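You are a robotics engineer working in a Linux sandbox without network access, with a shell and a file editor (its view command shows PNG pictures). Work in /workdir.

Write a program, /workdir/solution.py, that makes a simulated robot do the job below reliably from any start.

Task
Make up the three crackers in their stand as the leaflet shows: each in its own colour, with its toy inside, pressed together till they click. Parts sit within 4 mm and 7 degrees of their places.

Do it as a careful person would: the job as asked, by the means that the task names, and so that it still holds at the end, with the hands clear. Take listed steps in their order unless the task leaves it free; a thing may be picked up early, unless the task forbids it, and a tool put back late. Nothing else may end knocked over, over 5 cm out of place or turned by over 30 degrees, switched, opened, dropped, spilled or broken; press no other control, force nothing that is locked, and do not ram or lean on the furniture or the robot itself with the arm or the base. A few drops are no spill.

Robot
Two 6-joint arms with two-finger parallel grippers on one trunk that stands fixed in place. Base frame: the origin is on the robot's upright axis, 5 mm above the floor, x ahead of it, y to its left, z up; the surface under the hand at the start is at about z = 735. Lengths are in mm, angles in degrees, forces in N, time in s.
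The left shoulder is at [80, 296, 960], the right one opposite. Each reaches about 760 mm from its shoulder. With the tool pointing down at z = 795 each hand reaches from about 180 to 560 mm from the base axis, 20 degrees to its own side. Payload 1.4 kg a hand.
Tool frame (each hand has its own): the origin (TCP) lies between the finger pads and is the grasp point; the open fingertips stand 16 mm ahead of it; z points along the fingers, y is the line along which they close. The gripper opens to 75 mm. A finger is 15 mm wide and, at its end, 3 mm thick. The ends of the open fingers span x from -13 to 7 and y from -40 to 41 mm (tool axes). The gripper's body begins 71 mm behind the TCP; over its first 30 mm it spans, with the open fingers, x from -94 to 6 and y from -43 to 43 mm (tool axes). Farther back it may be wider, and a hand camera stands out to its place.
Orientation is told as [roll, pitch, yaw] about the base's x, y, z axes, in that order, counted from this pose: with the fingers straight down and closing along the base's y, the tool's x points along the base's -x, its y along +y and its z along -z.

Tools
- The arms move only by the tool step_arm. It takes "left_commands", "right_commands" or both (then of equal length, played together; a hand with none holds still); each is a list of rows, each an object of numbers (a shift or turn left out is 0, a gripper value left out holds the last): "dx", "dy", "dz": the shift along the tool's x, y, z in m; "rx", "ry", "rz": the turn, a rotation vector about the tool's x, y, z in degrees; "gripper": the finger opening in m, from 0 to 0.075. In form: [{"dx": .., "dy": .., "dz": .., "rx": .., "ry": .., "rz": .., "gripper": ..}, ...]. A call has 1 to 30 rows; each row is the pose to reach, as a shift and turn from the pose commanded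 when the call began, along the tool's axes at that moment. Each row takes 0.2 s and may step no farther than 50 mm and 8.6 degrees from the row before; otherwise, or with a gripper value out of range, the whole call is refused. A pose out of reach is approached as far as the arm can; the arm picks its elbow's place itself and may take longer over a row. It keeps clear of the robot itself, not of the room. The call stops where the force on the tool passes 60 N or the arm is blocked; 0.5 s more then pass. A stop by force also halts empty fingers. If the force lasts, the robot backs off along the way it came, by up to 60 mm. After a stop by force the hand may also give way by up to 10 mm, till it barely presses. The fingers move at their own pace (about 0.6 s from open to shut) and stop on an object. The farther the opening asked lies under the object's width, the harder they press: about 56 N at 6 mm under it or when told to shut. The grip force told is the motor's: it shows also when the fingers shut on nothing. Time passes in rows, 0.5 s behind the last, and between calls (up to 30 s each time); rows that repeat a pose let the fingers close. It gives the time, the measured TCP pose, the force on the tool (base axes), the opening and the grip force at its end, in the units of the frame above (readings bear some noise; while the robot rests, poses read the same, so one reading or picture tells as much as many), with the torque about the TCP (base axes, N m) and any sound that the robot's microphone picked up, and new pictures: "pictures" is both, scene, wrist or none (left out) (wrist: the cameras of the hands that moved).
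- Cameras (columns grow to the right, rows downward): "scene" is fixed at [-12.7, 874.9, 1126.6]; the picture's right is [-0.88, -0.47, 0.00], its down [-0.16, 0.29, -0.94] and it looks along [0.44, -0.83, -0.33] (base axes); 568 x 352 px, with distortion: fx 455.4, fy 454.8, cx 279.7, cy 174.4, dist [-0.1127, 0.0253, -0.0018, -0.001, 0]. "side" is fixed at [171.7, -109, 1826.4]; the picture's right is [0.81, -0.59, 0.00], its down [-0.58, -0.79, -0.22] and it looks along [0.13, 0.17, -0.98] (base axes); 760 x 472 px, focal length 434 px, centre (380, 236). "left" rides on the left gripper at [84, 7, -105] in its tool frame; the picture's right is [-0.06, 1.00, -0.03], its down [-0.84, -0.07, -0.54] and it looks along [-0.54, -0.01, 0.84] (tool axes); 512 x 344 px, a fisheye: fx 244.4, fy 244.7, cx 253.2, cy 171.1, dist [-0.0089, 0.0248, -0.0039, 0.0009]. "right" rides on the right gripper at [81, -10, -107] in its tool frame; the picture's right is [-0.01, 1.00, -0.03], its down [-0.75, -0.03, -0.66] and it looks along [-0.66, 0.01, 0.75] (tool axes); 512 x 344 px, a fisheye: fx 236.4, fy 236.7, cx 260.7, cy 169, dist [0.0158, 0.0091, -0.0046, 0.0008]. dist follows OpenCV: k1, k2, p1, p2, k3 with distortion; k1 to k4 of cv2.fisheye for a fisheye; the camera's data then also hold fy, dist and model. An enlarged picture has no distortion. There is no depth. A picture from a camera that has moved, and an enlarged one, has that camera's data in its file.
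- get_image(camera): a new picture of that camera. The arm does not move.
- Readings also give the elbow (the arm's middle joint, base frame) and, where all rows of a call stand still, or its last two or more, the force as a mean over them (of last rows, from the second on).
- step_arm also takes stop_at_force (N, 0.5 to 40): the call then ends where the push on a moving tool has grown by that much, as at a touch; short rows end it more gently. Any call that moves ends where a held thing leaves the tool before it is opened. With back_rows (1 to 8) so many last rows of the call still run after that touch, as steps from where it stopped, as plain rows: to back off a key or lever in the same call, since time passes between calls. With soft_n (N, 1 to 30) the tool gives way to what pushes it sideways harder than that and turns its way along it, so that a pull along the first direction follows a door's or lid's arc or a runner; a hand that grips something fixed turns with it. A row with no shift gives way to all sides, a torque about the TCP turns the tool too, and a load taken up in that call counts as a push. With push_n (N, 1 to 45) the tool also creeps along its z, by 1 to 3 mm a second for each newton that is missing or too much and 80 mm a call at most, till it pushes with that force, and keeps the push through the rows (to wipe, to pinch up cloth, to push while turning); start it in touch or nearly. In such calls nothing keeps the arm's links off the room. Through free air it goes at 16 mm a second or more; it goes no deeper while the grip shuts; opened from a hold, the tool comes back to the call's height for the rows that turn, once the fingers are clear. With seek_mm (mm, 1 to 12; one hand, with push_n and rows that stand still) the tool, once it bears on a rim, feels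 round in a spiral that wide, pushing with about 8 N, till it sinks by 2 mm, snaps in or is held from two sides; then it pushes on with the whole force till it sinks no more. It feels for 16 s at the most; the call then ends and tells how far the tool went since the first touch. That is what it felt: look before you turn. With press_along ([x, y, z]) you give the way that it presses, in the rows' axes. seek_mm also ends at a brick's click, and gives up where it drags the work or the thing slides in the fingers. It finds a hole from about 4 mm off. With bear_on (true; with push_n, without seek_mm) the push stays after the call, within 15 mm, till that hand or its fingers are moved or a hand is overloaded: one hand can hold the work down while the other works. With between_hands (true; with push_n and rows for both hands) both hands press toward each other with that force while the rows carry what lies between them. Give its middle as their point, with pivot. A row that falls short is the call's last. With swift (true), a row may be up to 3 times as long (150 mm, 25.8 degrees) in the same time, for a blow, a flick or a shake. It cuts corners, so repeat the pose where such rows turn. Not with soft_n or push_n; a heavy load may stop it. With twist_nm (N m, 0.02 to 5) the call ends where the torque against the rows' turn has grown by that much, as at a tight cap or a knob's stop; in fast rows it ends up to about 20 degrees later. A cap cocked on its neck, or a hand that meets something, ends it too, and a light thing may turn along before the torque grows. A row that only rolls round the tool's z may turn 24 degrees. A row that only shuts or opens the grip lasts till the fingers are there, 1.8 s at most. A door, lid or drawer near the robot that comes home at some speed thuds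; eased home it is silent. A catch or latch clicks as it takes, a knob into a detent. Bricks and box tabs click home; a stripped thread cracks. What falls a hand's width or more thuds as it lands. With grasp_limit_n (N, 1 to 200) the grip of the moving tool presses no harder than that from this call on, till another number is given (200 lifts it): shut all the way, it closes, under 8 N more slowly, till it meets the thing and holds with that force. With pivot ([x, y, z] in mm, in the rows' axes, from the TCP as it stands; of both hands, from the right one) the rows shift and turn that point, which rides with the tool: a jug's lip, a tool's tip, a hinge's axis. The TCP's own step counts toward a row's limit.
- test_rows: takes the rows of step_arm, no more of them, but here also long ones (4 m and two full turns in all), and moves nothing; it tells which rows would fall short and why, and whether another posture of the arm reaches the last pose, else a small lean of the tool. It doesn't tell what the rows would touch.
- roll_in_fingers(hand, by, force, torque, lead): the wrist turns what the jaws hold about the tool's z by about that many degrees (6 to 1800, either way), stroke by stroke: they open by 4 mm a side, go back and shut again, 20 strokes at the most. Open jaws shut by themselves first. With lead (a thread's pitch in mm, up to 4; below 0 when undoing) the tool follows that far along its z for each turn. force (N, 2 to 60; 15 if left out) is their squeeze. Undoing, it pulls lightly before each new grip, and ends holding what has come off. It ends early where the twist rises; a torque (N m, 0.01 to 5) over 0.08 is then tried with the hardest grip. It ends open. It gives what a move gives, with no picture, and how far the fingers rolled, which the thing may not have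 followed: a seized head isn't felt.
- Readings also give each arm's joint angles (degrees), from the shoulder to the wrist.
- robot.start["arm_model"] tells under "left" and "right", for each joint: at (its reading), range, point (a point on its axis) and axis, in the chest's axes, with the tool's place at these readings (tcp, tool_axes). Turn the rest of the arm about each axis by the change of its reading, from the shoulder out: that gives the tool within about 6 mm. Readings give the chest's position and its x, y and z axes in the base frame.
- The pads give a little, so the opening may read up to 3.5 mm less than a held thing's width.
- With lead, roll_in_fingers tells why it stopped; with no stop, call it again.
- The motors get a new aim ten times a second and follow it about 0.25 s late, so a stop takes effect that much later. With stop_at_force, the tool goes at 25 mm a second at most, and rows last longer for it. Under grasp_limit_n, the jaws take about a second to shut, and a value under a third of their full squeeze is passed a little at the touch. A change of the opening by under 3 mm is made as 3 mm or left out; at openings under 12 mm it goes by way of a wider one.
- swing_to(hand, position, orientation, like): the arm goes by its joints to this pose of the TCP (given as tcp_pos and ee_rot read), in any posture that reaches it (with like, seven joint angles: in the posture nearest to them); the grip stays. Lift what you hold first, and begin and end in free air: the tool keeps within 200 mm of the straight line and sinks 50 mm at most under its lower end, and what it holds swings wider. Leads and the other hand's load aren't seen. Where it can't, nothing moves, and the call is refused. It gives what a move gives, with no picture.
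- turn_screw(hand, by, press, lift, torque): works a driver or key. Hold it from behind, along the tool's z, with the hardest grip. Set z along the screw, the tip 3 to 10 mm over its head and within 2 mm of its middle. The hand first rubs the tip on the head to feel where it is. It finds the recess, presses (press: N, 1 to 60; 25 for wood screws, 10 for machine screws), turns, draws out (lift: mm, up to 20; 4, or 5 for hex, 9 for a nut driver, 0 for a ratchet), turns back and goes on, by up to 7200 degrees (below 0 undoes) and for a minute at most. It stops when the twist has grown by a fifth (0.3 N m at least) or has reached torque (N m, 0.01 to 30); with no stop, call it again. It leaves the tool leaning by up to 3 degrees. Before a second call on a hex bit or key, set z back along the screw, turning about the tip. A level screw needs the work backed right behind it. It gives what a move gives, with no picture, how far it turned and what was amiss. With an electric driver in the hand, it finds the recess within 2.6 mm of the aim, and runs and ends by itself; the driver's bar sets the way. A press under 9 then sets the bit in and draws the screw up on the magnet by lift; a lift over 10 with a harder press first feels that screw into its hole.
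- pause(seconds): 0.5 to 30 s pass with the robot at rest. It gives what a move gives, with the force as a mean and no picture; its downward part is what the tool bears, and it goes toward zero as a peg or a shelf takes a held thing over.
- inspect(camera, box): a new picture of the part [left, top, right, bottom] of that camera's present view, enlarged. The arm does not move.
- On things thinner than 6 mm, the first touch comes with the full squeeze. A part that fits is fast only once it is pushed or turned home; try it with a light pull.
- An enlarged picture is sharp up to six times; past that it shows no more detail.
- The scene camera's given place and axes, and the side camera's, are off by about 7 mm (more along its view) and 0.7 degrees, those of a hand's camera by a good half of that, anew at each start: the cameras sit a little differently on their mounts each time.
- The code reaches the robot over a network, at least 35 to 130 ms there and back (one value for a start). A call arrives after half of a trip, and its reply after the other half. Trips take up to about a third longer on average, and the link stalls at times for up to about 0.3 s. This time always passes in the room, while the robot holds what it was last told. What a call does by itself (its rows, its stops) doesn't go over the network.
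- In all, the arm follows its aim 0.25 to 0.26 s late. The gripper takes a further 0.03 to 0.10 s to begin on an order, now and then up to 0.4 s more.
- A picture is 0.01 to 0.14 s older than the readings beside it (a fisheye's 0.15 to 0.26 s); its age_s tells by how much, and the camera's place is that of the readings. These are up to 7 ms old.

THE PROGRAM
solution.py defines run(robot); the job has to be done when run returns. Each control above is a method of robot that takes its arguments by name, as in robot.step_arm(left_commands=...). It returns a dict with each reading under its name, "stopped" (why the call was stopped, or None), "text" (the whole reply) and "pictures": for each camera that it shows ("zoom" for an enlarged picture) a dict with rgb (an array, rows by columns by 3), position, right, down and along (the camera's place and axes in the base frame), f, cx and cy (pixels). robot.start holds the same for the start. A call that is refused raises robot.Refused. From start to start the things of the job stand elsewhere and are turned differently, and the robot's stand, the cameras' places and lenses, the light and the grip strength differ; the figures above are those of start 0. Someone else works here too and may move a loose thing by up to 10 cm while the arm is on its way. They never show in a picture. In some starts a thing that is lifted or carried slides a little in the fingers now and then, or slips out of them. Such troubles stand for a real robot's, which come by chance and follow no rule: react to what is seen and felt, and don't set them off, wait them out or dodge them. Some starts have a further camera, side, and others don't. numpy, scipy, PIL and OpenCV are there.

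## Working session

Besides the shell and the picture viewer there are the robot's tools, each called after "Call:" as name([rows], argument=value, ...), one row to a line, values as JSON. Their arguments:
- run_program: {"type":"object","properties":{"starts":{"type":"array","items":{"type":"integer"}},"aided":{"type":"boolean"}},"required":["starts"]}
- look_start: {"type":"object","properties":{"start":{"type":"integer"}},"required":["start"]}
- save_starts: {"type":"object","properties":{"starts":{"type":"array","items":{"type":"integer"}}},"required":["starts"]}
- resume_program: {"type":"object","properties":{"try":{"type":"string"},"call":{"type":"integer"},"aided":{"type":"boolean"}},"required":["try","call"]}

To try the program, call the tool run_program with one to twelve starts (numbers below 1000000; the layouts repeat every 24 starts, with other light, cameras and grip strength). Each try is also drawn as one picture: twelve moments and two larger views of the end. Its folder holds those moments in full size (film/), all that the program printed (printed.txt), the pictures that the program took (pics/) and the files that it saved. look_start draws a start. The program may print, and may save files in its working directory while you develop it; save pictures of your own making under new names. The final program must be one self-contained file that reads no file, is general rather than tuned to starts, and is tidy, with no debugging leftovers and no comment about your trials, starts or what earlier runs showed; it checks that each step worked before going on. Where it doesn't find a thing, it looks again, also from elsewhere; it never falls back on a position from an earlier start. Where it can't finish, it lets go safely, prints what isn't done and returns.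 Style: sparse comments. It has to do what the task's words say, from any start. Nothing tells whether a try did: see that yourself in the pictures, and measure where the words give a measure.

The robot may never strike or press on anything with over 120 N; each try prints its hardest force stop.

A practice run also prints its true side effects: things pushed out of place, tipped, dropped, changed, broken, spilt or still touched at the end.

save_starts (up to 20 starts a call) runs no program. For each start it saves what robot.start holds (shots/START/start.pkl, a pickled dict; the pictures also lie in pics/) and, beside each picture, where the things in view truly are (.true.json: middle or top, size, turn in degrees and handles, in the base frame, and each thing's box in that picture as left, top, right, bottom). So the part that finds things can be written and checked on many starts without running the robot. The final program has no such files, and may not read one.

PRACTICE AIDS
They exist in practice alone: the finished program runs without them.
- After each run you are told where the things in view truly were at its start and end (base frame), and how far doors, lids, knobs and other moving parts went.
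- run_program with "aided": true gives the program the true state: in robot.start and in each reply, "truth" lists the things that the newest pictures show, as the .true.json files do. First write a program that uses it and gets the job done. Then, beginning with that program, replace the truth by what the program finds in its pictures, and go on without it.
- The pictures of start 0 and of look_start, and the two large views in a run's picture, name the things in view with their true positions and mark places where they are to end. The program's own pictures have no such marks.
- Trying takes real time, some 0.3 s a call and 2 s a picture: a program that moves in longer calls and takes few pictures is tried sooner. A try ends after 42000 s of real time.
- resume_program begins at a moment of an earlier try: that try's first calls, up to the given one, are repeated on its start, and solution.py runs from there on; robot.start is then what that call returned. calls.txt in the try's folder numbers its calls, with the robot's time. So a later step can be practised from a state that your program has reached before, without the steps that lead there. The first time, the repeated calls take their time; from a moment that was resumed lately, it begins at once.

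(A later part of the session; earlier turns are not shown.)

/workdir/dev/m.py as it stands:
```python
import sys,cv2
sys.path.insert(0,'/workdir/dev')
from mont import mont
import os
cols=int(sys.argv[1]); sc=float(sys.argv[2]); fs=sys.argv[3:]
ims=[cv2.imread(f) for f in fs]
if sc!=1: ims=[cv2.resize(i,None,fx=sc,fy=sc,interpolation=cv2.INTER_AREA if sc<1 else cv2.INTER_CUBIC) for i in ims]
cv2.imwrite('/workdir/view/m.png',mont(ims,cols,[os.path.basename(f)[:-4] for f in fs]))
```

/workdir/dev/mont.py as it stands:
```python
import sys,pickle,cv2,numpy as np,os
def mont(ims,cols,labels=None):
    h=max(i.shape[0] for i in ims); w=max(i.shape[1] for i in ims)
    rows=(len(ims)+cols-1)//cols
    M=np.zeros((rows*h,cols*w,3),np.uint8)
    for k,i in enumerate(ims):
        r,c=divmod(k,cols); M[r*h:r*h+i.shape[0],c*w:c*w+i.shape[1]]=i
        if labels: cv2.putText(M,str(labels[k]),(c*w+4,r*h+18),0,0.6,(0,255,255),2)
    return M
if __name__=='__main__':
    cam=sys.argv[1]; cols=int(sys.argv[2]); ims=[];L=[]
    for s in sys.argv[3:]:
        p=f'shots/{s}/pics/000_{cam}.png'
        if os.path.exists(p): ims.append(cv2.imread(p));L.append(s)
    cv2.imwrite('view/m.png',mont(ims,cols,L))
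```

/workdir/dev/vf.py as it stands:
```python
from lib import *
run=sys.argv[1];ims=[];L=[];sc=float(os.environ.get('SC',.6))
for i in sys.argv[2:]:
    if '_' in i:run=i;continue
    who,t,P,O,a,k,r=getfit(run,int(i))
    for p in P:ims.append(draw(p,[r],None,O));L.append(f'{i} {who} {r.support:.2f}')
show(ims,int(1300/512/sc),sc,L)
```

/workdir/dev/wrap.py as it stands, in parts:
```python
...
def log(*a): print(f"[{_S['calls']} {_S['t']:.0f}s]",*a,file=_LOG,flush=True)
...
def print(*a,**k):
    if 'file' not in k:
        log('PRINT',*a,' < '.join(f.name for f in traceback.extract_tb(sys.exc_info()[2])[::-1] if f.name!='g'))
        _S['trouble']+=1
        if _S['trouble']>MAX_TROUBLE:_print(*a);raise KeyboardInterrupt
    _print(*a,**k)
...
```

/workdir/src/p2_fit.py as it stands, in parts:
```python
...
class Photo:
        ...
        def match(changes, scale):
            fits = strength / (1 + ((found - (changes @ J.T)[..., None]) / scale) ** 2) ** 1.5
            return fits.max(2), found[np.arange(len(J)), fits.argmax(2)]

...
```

```bash
cd /workdir; cat > dev/sm.py <<'E'
import sys,glob,re
for f in sorted(g for a in sys.argv[1:] for g in glob.glob(f'/workdir/runs/{a}*/log.txt')):
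    out=[];snd='';lo=1
    for l in open(f):
        m=re.match(r'\[(\d+) (\d+)s\] +(.*)',l)
        if not m:continue
        c,t,l=m.groups()
        if m:=re.match(r'== GRASP (.*) (left|right) cost (\S+) final (\w+) lean (\d+)',l):
            n=m[1].split();n=n[0][0]+n[1][:2].capitalize() if len(n)>1 else n[0][:4]
            out.append(f' | {n}{"*"*(m[4]!="True")} ')
        elif l.startswith('grasped False'):out.append('moved')
        elif l.startswith('ease'):out.append('e')
        elif l.startswith('== TAMP'):out.append(' T')
        elif l.startswith('SOUND'):
            snd=l.split()[-1]
            if snd!='snap':out.append(f'<{snd}@{c}>')
            else:out.append('s');sc=c
        elif l.startswith('press') and snd=='snap' and c==sc:out.append(l.split()[1]);snd=''
        elif l.startswith('final'):
            v=[float(x) for x in re.findall(r'-?\d+\.?\d*',l)]
            if v[0]>1.6 or v[2]>1.3 or abs(v[1])>2.6:out.append(f' {v}')
        elif l.startswith('PRINT'):out.append(f' !!@{c} '+l[6:].replace('Looking again: ','').replace('; the commanded pose is now the measured one','').replace('arm was stopped: stopped in row','')[:130])
        elif l.startswith('fit#'):
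            m=re.match(r'fit#(\d+) (\w+) .* s(\d\.\d+) ',l)
            if m and float(m[3])<.55 and m[2]!='judge':out.append(f'(#{m[1]} {m[2][:7]} {m[3]})')
        elif l.startswith('sight') and l.endswith('None'):out.append('N')
        elif l.startswith(('END','REFUSED')):out.append(f' {l} t{t}')
    print(f.split('/')[-2],''.join(out))
E
python dev/sm.py 014; sed -n '/GRASP blue crown/,/SEARCH/p' runs/014_start10/log.txt | grep -v "fit#" | sed 's/base \[\([0-9]*\).0, \([-0-9]*\).0, [^]]*\]/b\1,\2/; s/lean.*//' | cut -c1-140 | head -70
```

```text
014_start0  | bFo e | gFo e | rFo ee | toad e | bell  !!@259 the left  3 (left hand): the held thing left the tool. send < fingers < grasp < step < work | bell e | die* e | die ee | rTu e T(#186 compare 0.03) Ts18 | gTu eee T Ts21 | bTu e Ts18(#276 compare 0.52) | bCr e(#294 compare 0.52) Ts24 | gCr e Ts21(#328 compare 0.06) | rCr* e | rCr ee T Ts30 T T !!@1222 All three crackers are made up.  END real 1919 cpu 184 t1830
014_start10  | rFo e | bFo e | gFo ee | toad e [2.1, 0.0, 0.2] | bell ee | die e | rTu e Ts15 | bTu (#176 grasp 0.08) !!@407 the blue tube is not where it was. grasp < step < work | gTu ee Ts18 | bTu (#215 compare 0.00)e Ts21 | gCr e Ts21 | bCr eee(#300 compare 0.50)eeee !!@814 the blue crown does not go in. insert < place < step < worke | rFo (#364 grasp 0.32) !!@921 the red foot is not where it was. grasp < step < work !!@1023 a foot is nowhere to be seen. step < work END real 1710 cpu 247 t1549
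014_start2  | bFo e | gFo e | rFo e | toad e | bell e | die* e | die ee | bTu e Ts15 | rTu e Ts15 | gTu (#206 compare 0.00)eee Ts24 | bCr e Ts18 | gCr e Ts18 | rCr e Ts21 !!@838 All three crackers are made up.  END real 1383 cpu 143 t1213
014_start7  | bFo ee | gFo eee | rFo e | toad e [2.0, 0.1, 0.4] | bell (#121 grasp 0.53) !!@280 the left  6 (left hand): the held thing left the tool. send < follow < line < lift < step < work | die e | bell  !!@383 the left  5 (left hand): the held thing left the tool. send < follow < line < lift < step < work | bell NNeN | gTu ee Ts21 | bTu e Ts18 | rTu e Ts18 | gCr e Ts9 | bCr ee Ts15 | rCr (#322 compare 0.00)e(#332 compare 0.00) Ts12 !!@968 All three crackers are made up.  END real 1539 cpu 165 t1410
[697 1024s] == GRASP blue crown right cost 9.0 final True 
[706 1039s]   grasped True gap 47.3 of 48.6 [ 0.3  0.4 -0.4]
[716 1058s]   sight [ 1.2 36.8  5.4] [ 0.1  4.5 36.6] TRUE [ 0.  5. 37.] tilt 6 b409,-162 0 
[718 1061s]   lower 30.0 [ 0.9 28.3  0.9] F [-2.   1.4 -0.1]
[719 1062s]   lower 17.6 [ 0.3 17.7  0.2] F [-0.1  0.8  1.1]
[722 1063s]   sight [ 0.4 17.9  0.2] [ 0.5  0.1 17.9] TRUE [ 0.  1. 18.] tilt 0 b409,-162 0 
[728 1069s]   lower 12.6 [ 0.2 13.2  0.6] F [-1.9  0.8 -0.1]
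[729 1072s]   ease 1.0 [ 0.6 12.1  2.3] F [-1.1 -0.1  3.4]
[732 1073s]   sight [ 0.4 13.1  2.4] [-0.1 -1.2 13.1] TRUE [ 0. -1. 13.] tilt 2 b408,-161 0 
[734 1075s]   lower 17.6 [ 0.7 18.   0.4] F [ 0.2 -0.3 -1.1]
[737 1076s]   sight [ 0.6 16.5  0.4] [ 0.5  0.1 16.5] TRUE [ 0.  0. 17.] tilt 0 b409,-161 0 
[738 1078s]   lower 12.6 [ 0.4 12.3  0.3] F [-1.6 -0.8  1.3]
[739 1080s]   ease 1.0 [ 0.9 11.8  2.4] F [-0.9 -0.3  3.6]
[742 1081s]   sight [ 0.4 13.2  2.9] [-0.6 -1.3 13.2] TRUE [-1. -1. 13.] tilt 3 b408,-161 0 
[744 1083s]   lower 17.6 [ 0.9 17.8  0.4] F [ 0.3  0.4 -2. ]
[747 1084s]   sight [ 1.5 16.2  0.5] [-0.1  1.7 16.2] TRUE [ 0.  2. 16.] tilt 1 b408,-161 0 
[756 1093s]   lower 12.6 [ 0.3 13.   0.1] F [ 1.   0.2 -0.4]
[757 1096s]   ease 1.0 [ 2.8 11.   3. ] F [-0.1 -1.1  4.1]
[760 1097s]   sight [ 0.5 12.1  3.1] [ 0.7 -2.4 12. ] TRUE [ 0. -2. 12.] tilt 3 b406,-160 1 
[764 1101s]   lower 17.6 [ 0.8 17.5  0.5] F [-1.  -0.8 -0.2]
[767 1102s]   sight [ 1.4 16.5  0.4] [-0.7 -1.  16.5] TRUE [-1. -1. 16.] tilt 0 b407,-159 1 
[769 1105s]   lower 12.6 [ 0.2 12.9  0.3] F [0.8 0.3 1.1]
[770 1107s]   ease 1.0 [ 2.7 10.8  2.9] F [ 1.3 -0.7  3.9]
[773 1108s]   sight [ 1.1 12.3  3.1] [-1.2 -0.3 12.2] TRUE [-1.  1. 12.] tilt 3 b408,-160 1 
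[775 1110s]   lower 17.6 [ 0.5 18.1  0.5] F [-0.2  1.3 -1.5]
[778 1111s]   sight [ 2.1 17.   0.4] [ 1.   1.8 17. ] TRUE [ 1.  2. 17.] tilt 0 b408,-161 0 
[781 1115s]   lower 12.6 [ 0.2 13.1  0.5] F [ 0.  -1.1 -1. ]
[782 1117s]   ease 1.0 [ 1.6 11.2  2.9] F [-0.8  0.7  3.8]
[785 1118s]   sight [ 0.  12.2  3.1] [-1.1 -1.5 12.2] TRUE [-1. -1. 12.] tilt 3 b409,-160 1 
[788 1121s]   lower 17.6 [ 0.5 16.1  0. ] F [-0.4  0.6  0.4]
[791 1122s]   sight [ 0.7 15.1  0.1] [ 0.8  0.2 15.1] TRUE [ 1.  0. 15.] tilt 0 b409,-160 0 
[794 1126s]   lower 12.6 [ 0.3 13.   0.2] F [-2.1  0.8  1.2]
[795 1128s]   ease 1.0 [ 2.5 11.4  2.8] F [-0.3 -0.9  3.4]
[798 1129s]   sight [ 0.7 11.7  3. ] [-0.7 -0.9 11.6] TRUE [ 0. -1. 12.] tilt 3 b410,-160 1 
[799 1130s]   lower 17.6 [ 0.5 17.2  0. ] F [ 0.3  0.1 -2.2]
[802 1131s]   sight [ 1.9 16.3  0.1] [ 1.9  0.2 16.3] TRUE [ 2.  0. 16.] tilt 0 b409,-160 0 
[810 1140s]   lower 12.6 [ 0.2 12.9  0.2] F [ 1.3 -1.  -0.5]
[811 1142s]   ease 1.0 [ 0.8 11.4  2.2] F [-1.  -0.1  3.2]
[814 1143s]   sight [ 0.5 12.9  2.3] [ 0.6 -1.4 12.8] TRUE [ 1. -1. 13.] tilt 2 b409,-160 0 
[814 1143s] PRINT Looking again: the blue crown does not go in. insert < place < step < work
[818 1151s]   SET DOWN None state19
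[823 1160s]   lower 30.0 [ 0.4 30.4  0.2] F [ 2.3  1.  -1.5]
[824 1162s]   lower 5.0 [0.8 5.6 0.1] F [ 0.6 -0.2  0.2]
[825 1163s]   ease -1.5 [ 0.7 -0.7  0. ] F [ 2.3 -0.2  1.3]
[891 1262s] SEARCH state20
```

```bash
cd /workdir/dev; grep "fit#" ../runs/014_start10/log.txt | awk -F'[][ ]' '$2>=697 && $2<=732' | cut -c1-110; SC=.62 python vf.py 014_start10 265 266 268 270 273 275 278 280
```

```text
[700 1031s]    fit#266 grasp blue crown n1 s0.81 d[ 1.  -0.1 -1.5] a1.5 tilt90.3
[709 1042s]    fit#267 feel blue crown n1 s0.85 d[ 0.1 -0.4  0.1] a0.9 tilt89.8
[716 1058s]    fit#268 feel blue crown n1 s0.79 d[0.2 1.4 0.1] a3.9 tilt5.3
[716 1058s]    fit#269 compare blue crown n1 s0.79 d[ 0. -0. -0.] a0.0 tilt5.3
[716 1058s]    fit#270 compare blue tube n1 s0.66 d[-0.4 -0.6 -1.5] a0.0 tilt0.2
[716 1058s]    fit#271 compare blue crown n1 s0.63 d[-0.8  1.2 -1. ] a0.3 tilt5.4
[716 1058s]    fit#272 compare blue tube n1 s0.82 d[-0.6 -0.2 -3.1] a0.1 tilt0.1
[722 1063s]    fit#273 feel blue crown n1 s0.90 d[-0.  -0.1  0. ] a0.1 tilt0.1
[722 1063s]    fit#274 compare blue crown n1 s0.89 d[ 0. -0.  0.] a0.0 tilt0.1
[722 1063s]    fit#275 compare blue tube n1 s0.75 d[-0.2 -0.  -2.2] a0.0 tilt0.2
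[722 1063s]    fit#276 compare blue crown n1 s0.66 d[-1.   1.2 -0.8] a0.4 tilt0.4
[722 1063s]    fit#277 compare blue tube n1 s0.85 d[-0.5 -0.1 -2.9] a0.1 tilt0.1
[732 1073s]    fit#278 feel blue crown n1 s0.90 d[-0.  0. -0.] a0.2 tilt2.5
[732 1073s]    fit#279 compare blue crown n1 s0.90 d[ 0. -0.  0.] a0.0 tilt2.5
[732 1073s]    fit#280 compare blue tube n1 s0.81 d[ 0.2  0.2 -2.9] a0.2 tilt0.4
[732 1073s]    fit#281 compare blue crown n1 s0.67 d[-1.4  1.3  0.1] a0.4 tilt2.5
[732 1073s]    fit#282 compare blue tube n1 s0.84 d[-0.6  0.3 -3.1] a0.1 tilt0.1
```

View /workdir/view/m.png

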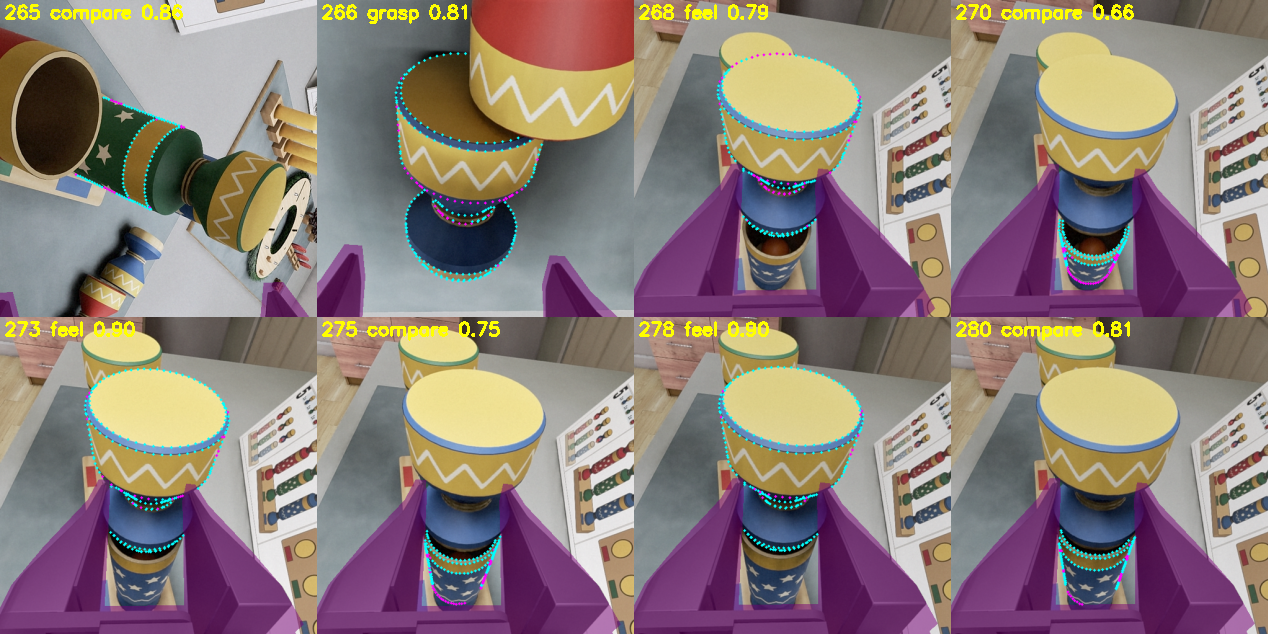

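```bash
cd /workdir/dev; ls ../runs/014_start10/film; grep "STEP\|SEARCH\|SET DOWN" ../runs/014_start10/log.txt | tail -12 | tr '\n' ' '; grep THINGS ../runs/014_start10/log.txt | tail -2; python m.py 3 .75 ../runs/014_start10/film/{09,10,11}*
```

```text
00_0s.png
01_33s.png
02_118s.png
03_179s.png
04_257s.png
05_360s.png
06_550s.png
07_755s.png
08_929s.png
09_1092s.png
10_1351s.png
11_1549s.png
[459 680s] STEP state12 [512 755s] STEP state13 [546 800s] STEP state14 [595 869s] STEP state15 [628 914s] STEP state16 [665 978s] STEP state17 [697 1024s] STEP state18 [818 1151s]   SET DOWN None state19 [891 1262s] SEARCH state20 [918 1331s] STEP state21 [1009 1485s] SEARCH state22 [1023 1549s] STEP state23 [918 1331s] THINGS stand [386. -65. 769.] t0 m0.39 | red crown [ 231. -261.  782.] t91 m0.45 | blue crown [ 369. -349.  781.] t91 m0.29 | red foot [390.  32. 799.] t0 m0.09 | green foot [394. -64. 799.] t1 m0.12 | bell [ 359. -636.  768.] t44 m0.34 size 1.081 floor 757.0 done 3
[1023 1549s] THINGS stand [386. -64. 768.] t1 m0.16 | red crown [ 232. -261.  781.] t90 m0.40 | blue crown [ 370. -349.  781.] t91 m0.34 | bell [ 358. -642.  766.] t60 m0.47 size 1.081 floor 757.0 done 3
```

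View /workdir/view/m.png

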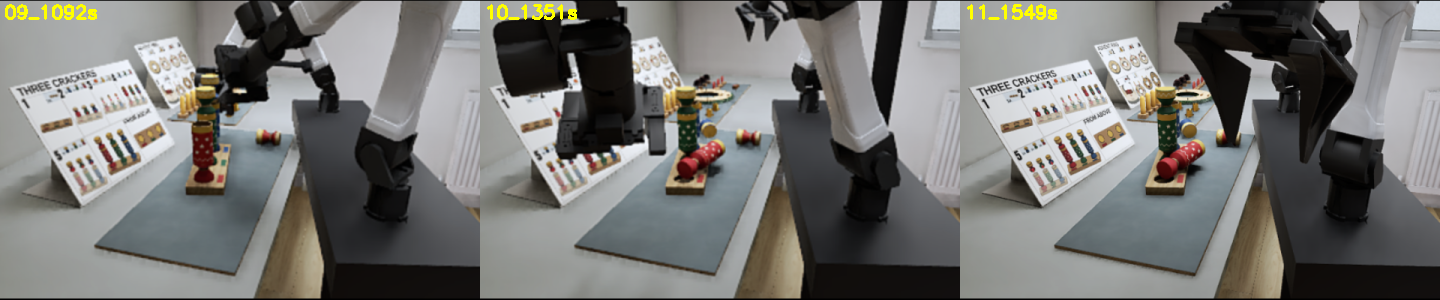

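```bash
cd /workdir/dev
grep -h -A5 "GRASP bell" ../runs/01[124]*/log.txt | grep "GRASP\|grasp\|feel\|STOPPED" | cut -c1-95 | sed 's/^\[[^]]*\] *//' | awk '/GRASP/{printf "\n"}{printf "%s ; ",$0}' | sed 's/== GRASP bell//; s/final True//; s/bell n1//g; s/fit#//g' | cut -c1-260; echo; grep "judge bell" ../runs/014*/log.txt | cut -c9-130; SC=.62 python vf.py 014_start7 121 322 332 014_start0 186 276 294 328 014_start10 215
```

```text
 right cost 5.1  lean 0 open 38 ; 60 grasp  s0.82 d[ 0.4 -0.7 -0. ] a1.3 tilt1.0 ; grasped True gap 22.8 of 26.8 [-0.2  0.2 -0.4] ; 61 feel  s0.77 d[-0.8  1.1  2.1] a1.5 tilt0.5 ; STOPPED stopped in row 7 (right hand): the held thing left the tool; the command
 right cost 5.2  lean 0 open 38 ; 66 grasp  s0.88 d[ 0.5 -0.3  0.2] a0.9 tilt1.0 ; grasped True gap 22.6 of 26.8 [-0.5 -0.4 -0.3] ; 67 feel  s0.90 d[ 0.6 -0.6  2.3] a1.8 tilt0.9 ; 68 feel  s0.83 d[-0.3  0.3  0.5] a1.3 tilt1.3 ; 
 right cost 5.5  lean 0 open 42 ; 64 grasp  s0.85 d[0.7 0.  0.4] a1.9 tilt2.0 ; grasped True gap 20.8 of 24.1 [ 0.3 -0.  -0.3] ; 65 feel  s0.99 d[-0.1 -1.2  1.7] a2.7 tilt0.8 ; 66 feel  s0.88 d[0.  0.1 0. ] a1.4 tilt1.5 ; 
 right cost 5.1  lean 0 open 38 ; 64 grasp  s0.79 d[1.9 0.  0.1] a1.7 tilt1.4 ; grasped True gap 23.2 of 26.7 [-0.4 -0.5  0.5] ; 65 feel  s0.97 d[ 0.2 -0.4  1.6] a1.7 tilt0.7 ; 66 feel  s0.79 d[-0.1  0.2  0.4] a0.7 tilt0.8 ; 
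 right cost 7.8  lean 38 open 42 ; 92 grasp  s0.98 d[-1.5 -0.9  0.4] a1.6 tilt0.5 ; grasped True gap 20.7 of 23.7 [-1.6 -0.7  0.9] ; 93 feel  s0.79 d[ 0.2 -0.1 -0. ] a0.1 tilt0.6 ; 94 feel  s0.76 d[ 0.6  0.9 -0.2] a1.0 tilt0.6 ; 
 right cost 5.1  lean 0 open 45 ; 76 grasp  s0.90 d[ 0.1 -0.1  0.2] a1.2 tilt1.0 ; grasped True gap 23.1 of 26.7 [-0.5 -0.1  0.2] ; 77 feel  s1.00 d[-0.7  0.8  1.2] a1.6 tilt0.9 ; 78 feel  s0.96 d[ 0.  -0.1 -0.3] a0.8 tilt1.0 ; 
 right cost 5.6  lean 2 open 42 ; 81 grasp  s0.81 d[ 0.6 -0.4  0.5] a1.6 tilt0.4 ; grasped True gap 22.1 of 24.0 [-0.  -0.1  0.4] ; 82 feel  s0.95 d[-0.8  0.1  0.6] a0.7 tilt0.9 ; 
 right cost 5.9  lean 1 open 42 ; 88 grasp  s0.84 d[ 1.1 -0.5  0.2] a1.1 tilt1.7 ; grasped True gap 22.1 of 24.0 [-0.8 -0.   0.4] ; 89 feel  s0.99 d[-0.8  1.6  1. ] a1.4 tilt0.5 ; 90 feel  s0.99 d[-0.2  0.6  0.8] a2.5 tilt2.7 ; 
 right cost 5.4  lean 1 open 35 ; 192 grasp  s0.85 d[2.  0.6 0.1] a0.8 tilt1.0 ; grasped True gap 20.8 of 24.0 [-1.1  0.   0.3] ; 193 feel  s0.99 d[-1.7  0.9  1.5] a2.0 tilt1.2 ; 194 feel  s0.97 d[ 0.1 -0.  -0.2] a1.3 tilt1.6 ; 
 right cost 5.3  lean 1 open 45 ; 76 grasp  s0.71 d[ 2.  -0.4 -0.1] a0.3 tilt1.0 ; grasped True gap 23.2 of 26.8 [ 0.5  0.2 -0.3] ; 77 feel  s1.00 d[-1.5 -1.3  1.8] a2.5 tilt1.9 ; 78 feel  s0.99 d[-0.1  0.2  0.3] a0.7 tilt1.0 ; 
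 left cost 7.8  lean 30 open 31 ; 92 grasp  s0.98 d[0.1 2.9 1.1] a0.7 tilt0.5 ; grasped True gap 20.7 of 23.7 [-0.7  0.4  0.3] ; 93 feel  s0.96 d[-0.  -0.2 -0.6] a0.2 tilt1.5 ; 94 feel  s0.88 d[-0.3  0.1  0.3] a1.9 tilt2.3 ; 
 left cost 8.6  lean 49 open 45 ; 106 grasp  s0.90 d[-0.4  1.7 -0.7] a1.6 tilt0.3 ; STOPPED stopped in row 3 (left hand): the held thing left the tool; the commanded po ; PRINT Looking again: the left arm was stopped: stopped in row 3 (left hand): the hel ; 
 right cost 14.4  lean 50 open 45 ; 111 grasp  s0.90 d[ 0.5  0.6 -0.3] a1.1 tilt0.7 ; grasped True gap 24.1 of 26.6 [-1.6 -1.   0.4] ; 112 feel  s0.97 d[ 0.2 -0.3 -0.3] a0.6 tilt0.1 ; 113 feel  s0.82 d[ 1.3  1.8 -0.2] a0.2 tilt1.0 ; 
 right cost 4.9  lean 0 open 38 ; 101 grasp  s0.86 d[-0.1 -0.6 -0. ] a0.9 tilt0.8 ; grasped True gap 22.6 of 26.8 [-0.5 -0.3  0.3] ; 102 feel  s0.98 d[-0.8  0.9  1.2] a1.6 tilt0.7 ; 103 feel  s0.97 d[-0.1  0.3  0.4] a1.3 tilt1.4 ; 
 right cost 5.6  lean 1 open 35 ; 96 grasp  s0.89 d[0.6 0.2 0.1] a1.0 tilt1.0 ; grasped True gap 19.8 of 24.1 [-1.2  0.5  0.3] ; 97 feel  s0.94 d[0.2 1.7 1.6] a2.7 tilt1.7 ; 98 feel  s0.98 d[ 0.1 -0.1 -0.3] a0.6 tilt0.9 ; 
 left cost 7.7  lean 30 open 31 ; 121 grasp  s0.53 d[-0.2  0.1 -0.2] a2.4 tilt2.2 ; grasped True gap 21.9 of 23.7 [-0.1  0.6  0.6] ; STOPPED stopped in row 6 (left hand): the held thing left the tool; the commanded po ; 
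 left cost 8.9  lean 30 open 31 ; 147 grasp  s0.91 d[ 0.7 -1.7  0.5] a0.8 tilt0.6 ; grasped True gap 20.7 of 23.7 [-1.2  1.4  0.2] ; STOPPED stopped in row 5 (left hand): the held thing left the tool; the commanded po ; 
 left cost 7.5  lean 20 open 31 ; 152 grasp  s0.76 d[ 0.9 -0.3  0.5] a0.6 tilt0.7 ; grasped True gap 20.9 of 23.7 [-0.8  0.7  0.1] ; 153 feel  s1.00 d[ 0.6 -0.5  1.8] a0.1 tilt0.3 ; 154 feel  s0.97 d[-0.  -0.1  0.1] a0.5 tilt0.6 ; 

014_start0/log.txt:[57 106s]    fit#4 judge bell n2 s0.90 d[ 0.2 -1.  -0.2] a7.2 tilt1.7
014_start0/log.txt:[57 106s]    fit#5 judge bell n2 s0.90 d[ 0.2 -1.   1.6] a1.8 tilt1.8
014_start0/log.txt:[57 106s]    fit#6 judge bell n2 s0.40 d[ 5.  -2.2 -4.7] a16.9 tilt114.5
014_start0/log.txt:[57 106s]    fit#7 judge bell n2 s0.45 d[ 3.2 -0.1 -7.6] a0.9 tilt45.0
014_start0/log.txt:[311 498s]    fit#107 judge bell n2 s0.87 d[-1.3 -0.5  0.5] a5.3 tilt0.6
014_start0/log.txt:[311 498s]    fit#108 judge bell n2 s0.54 d[-1.4 -0.5  2.4] a4.3 tilt96.4
014_start0/log.txt:[311 498s]    fit#109 judge bell n2 s0.86 d[-1.3 -0.5  3.1] a0.7 tilt0.7
014_start0/log.txt:[311 498s]    fit#110 judge bell n2 s0.31 d[ 1.  -1.4 -5.5] a6.1 tilt136.0
014_start10/log.txt:[57 105s]    fit#4 judge bell n2 s0.93 d[ 0.6  0.  -0.4] a0.2 tilt0.3
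014_start10/log.txt:[57 105s]    fit#5 judge bell n2 s0.94 d[ 0.6  0.  -0.2] a0.2 tilt0.2
014_start10/log.txt:[57 105s]    fit#6 judge bell n2 s0.39 d[ 0.  -0.4 -0.6] a11.0 tilt89.1
014_start10/log.txt:[57 105s]    fit#7 judge bell n2 s0.41 d[ 4.7  1.8 -5.1] a7.5 tilt137.5
014_start10/log.txt:[911 1320s]    fit#356 judge bell n2 s0.48 d[0.6 0.7 0.4] a2.3 tilt116.7
014_start10/log.txt:[911 1320s]    fit#357 judge bell n2 s0.42 d[ 0.1 -0.7 -0.3] a2.9 tilt132.9
014_start10/log.txt:[911 1320s]    fit#358 judge bell n2 s0.37 d[-1.6 -3.1 -4.6] a5.3 tilt105.3
014_start10/log.txt:[911 1320s]    fit#359 judge bell n2 s0.47 d[0.2 0.1 6.8] a16.2 tilt16.2
014_start10/log.txt:[917 1328s]    fit#360 judge bell n2 s0.42 d[ 2.7 -5.3 -6.8] a15.1 tilt87.1
014_start10/log.txt:[917 1328s]    fit#361 judge bell n2 s0.66 d[-2.8 -1.6 -0.3] a7.8 tilt43.7
014_start10/log.txt:[917 1328s]    fit#362 judge bell n2 s0.42 d[-6.   0.7  3.4] a3.1 tilt101.5
014_start10/log.txt:[917 1328s]    fit#363 judge bell n2 s0.46 d[-2.7 -1.   8.1] a12.8 tilt12.8
014_start2/log.txt:[57 107s]    fit#4 judge bell n2 s0.90 d[ 0.5 -0.3  0.4] a1.0 tilt0.6
014_start2/log.txt:[57 107s]    fit#5 judge bell n2 s0.90 d[ 0.5 -0.3  0.7] a1.1 tilt1.1
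014_start2/log.txt:[57 107s]    fit#6 judge bell n2 s0.42 d[-1.1  1.9  2.9] a16.4 tilt83.7
014_start2/log.txt:[57 107s]    fit#7 judge bell n2 s0.32 d[ 0.3  1.9 -2.7] a9.5 tilt126.5
014_start7/log.txt:[57 106s]    fit#4 judge bell n2 s0.95 d[ 0.3 -0.1 -1. ] a0.3 tilt0.4
014_start7/log.txt:[57 106s]    fit#5 judge bell n2 s0.94 d[ 0.3 -0.1 -0.4] a0.4 tilt0.4
014_start7/log.txt:[57 106s]    fit#6 judge bell n2 s0.49 d[-0.9  2.7  2. ] a14.5 tilt88.9
014_start7/log.txt:[57 106s]    fit#7 judge bell n2 s0.40 d[ 0.7 -1.4 -2.9] a14.6 tilt124.0
014_start7/log.txt:[333 496s]    fit#122 judge bell n2 s0.94 d[ 0.6 -0.6 -1.1] a2.5 tilt0.7
014_start7/log.txt:[333 496s]    fit#123 judge bell n2 s0.96 d[ 0.7 -0.6 -0.8] a0.7 tilt0.7
014_start7/log.txt:[333 496s]    fit#124 judge bell n2 s0.42 d[-2.5 -4.1  3.6] a11.7 tilt89.5
014_start7/log.txt:[333 496s]    fit#125 judge bell n2 s0.41 d[ 1.5  0.6 -4. ] a1.8 tilt131.3
014_start7/log.txt:[436 662s]    fit#148 judge bell n2 s0.97 d[-0.9 -0.9  0.1] a1.2 tilt0.4
014_start7/log.txt:[436 662s]    fit#149 judge bell n2 s0.96 d[-0.9  2.1 -0.1] a0.3 tilt0.3
014_start7/log.txt:[436 662s]    fit#150 judge bell n2 s0.51 d[-1.3  1.4 -1. ] a7.5 tilt101.7
014_start7/log.txt:[436 662s]    fit#151 judge bell n2 s0.35 d[2.6 4.3 4.3] a19.0 tilt27.1
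```

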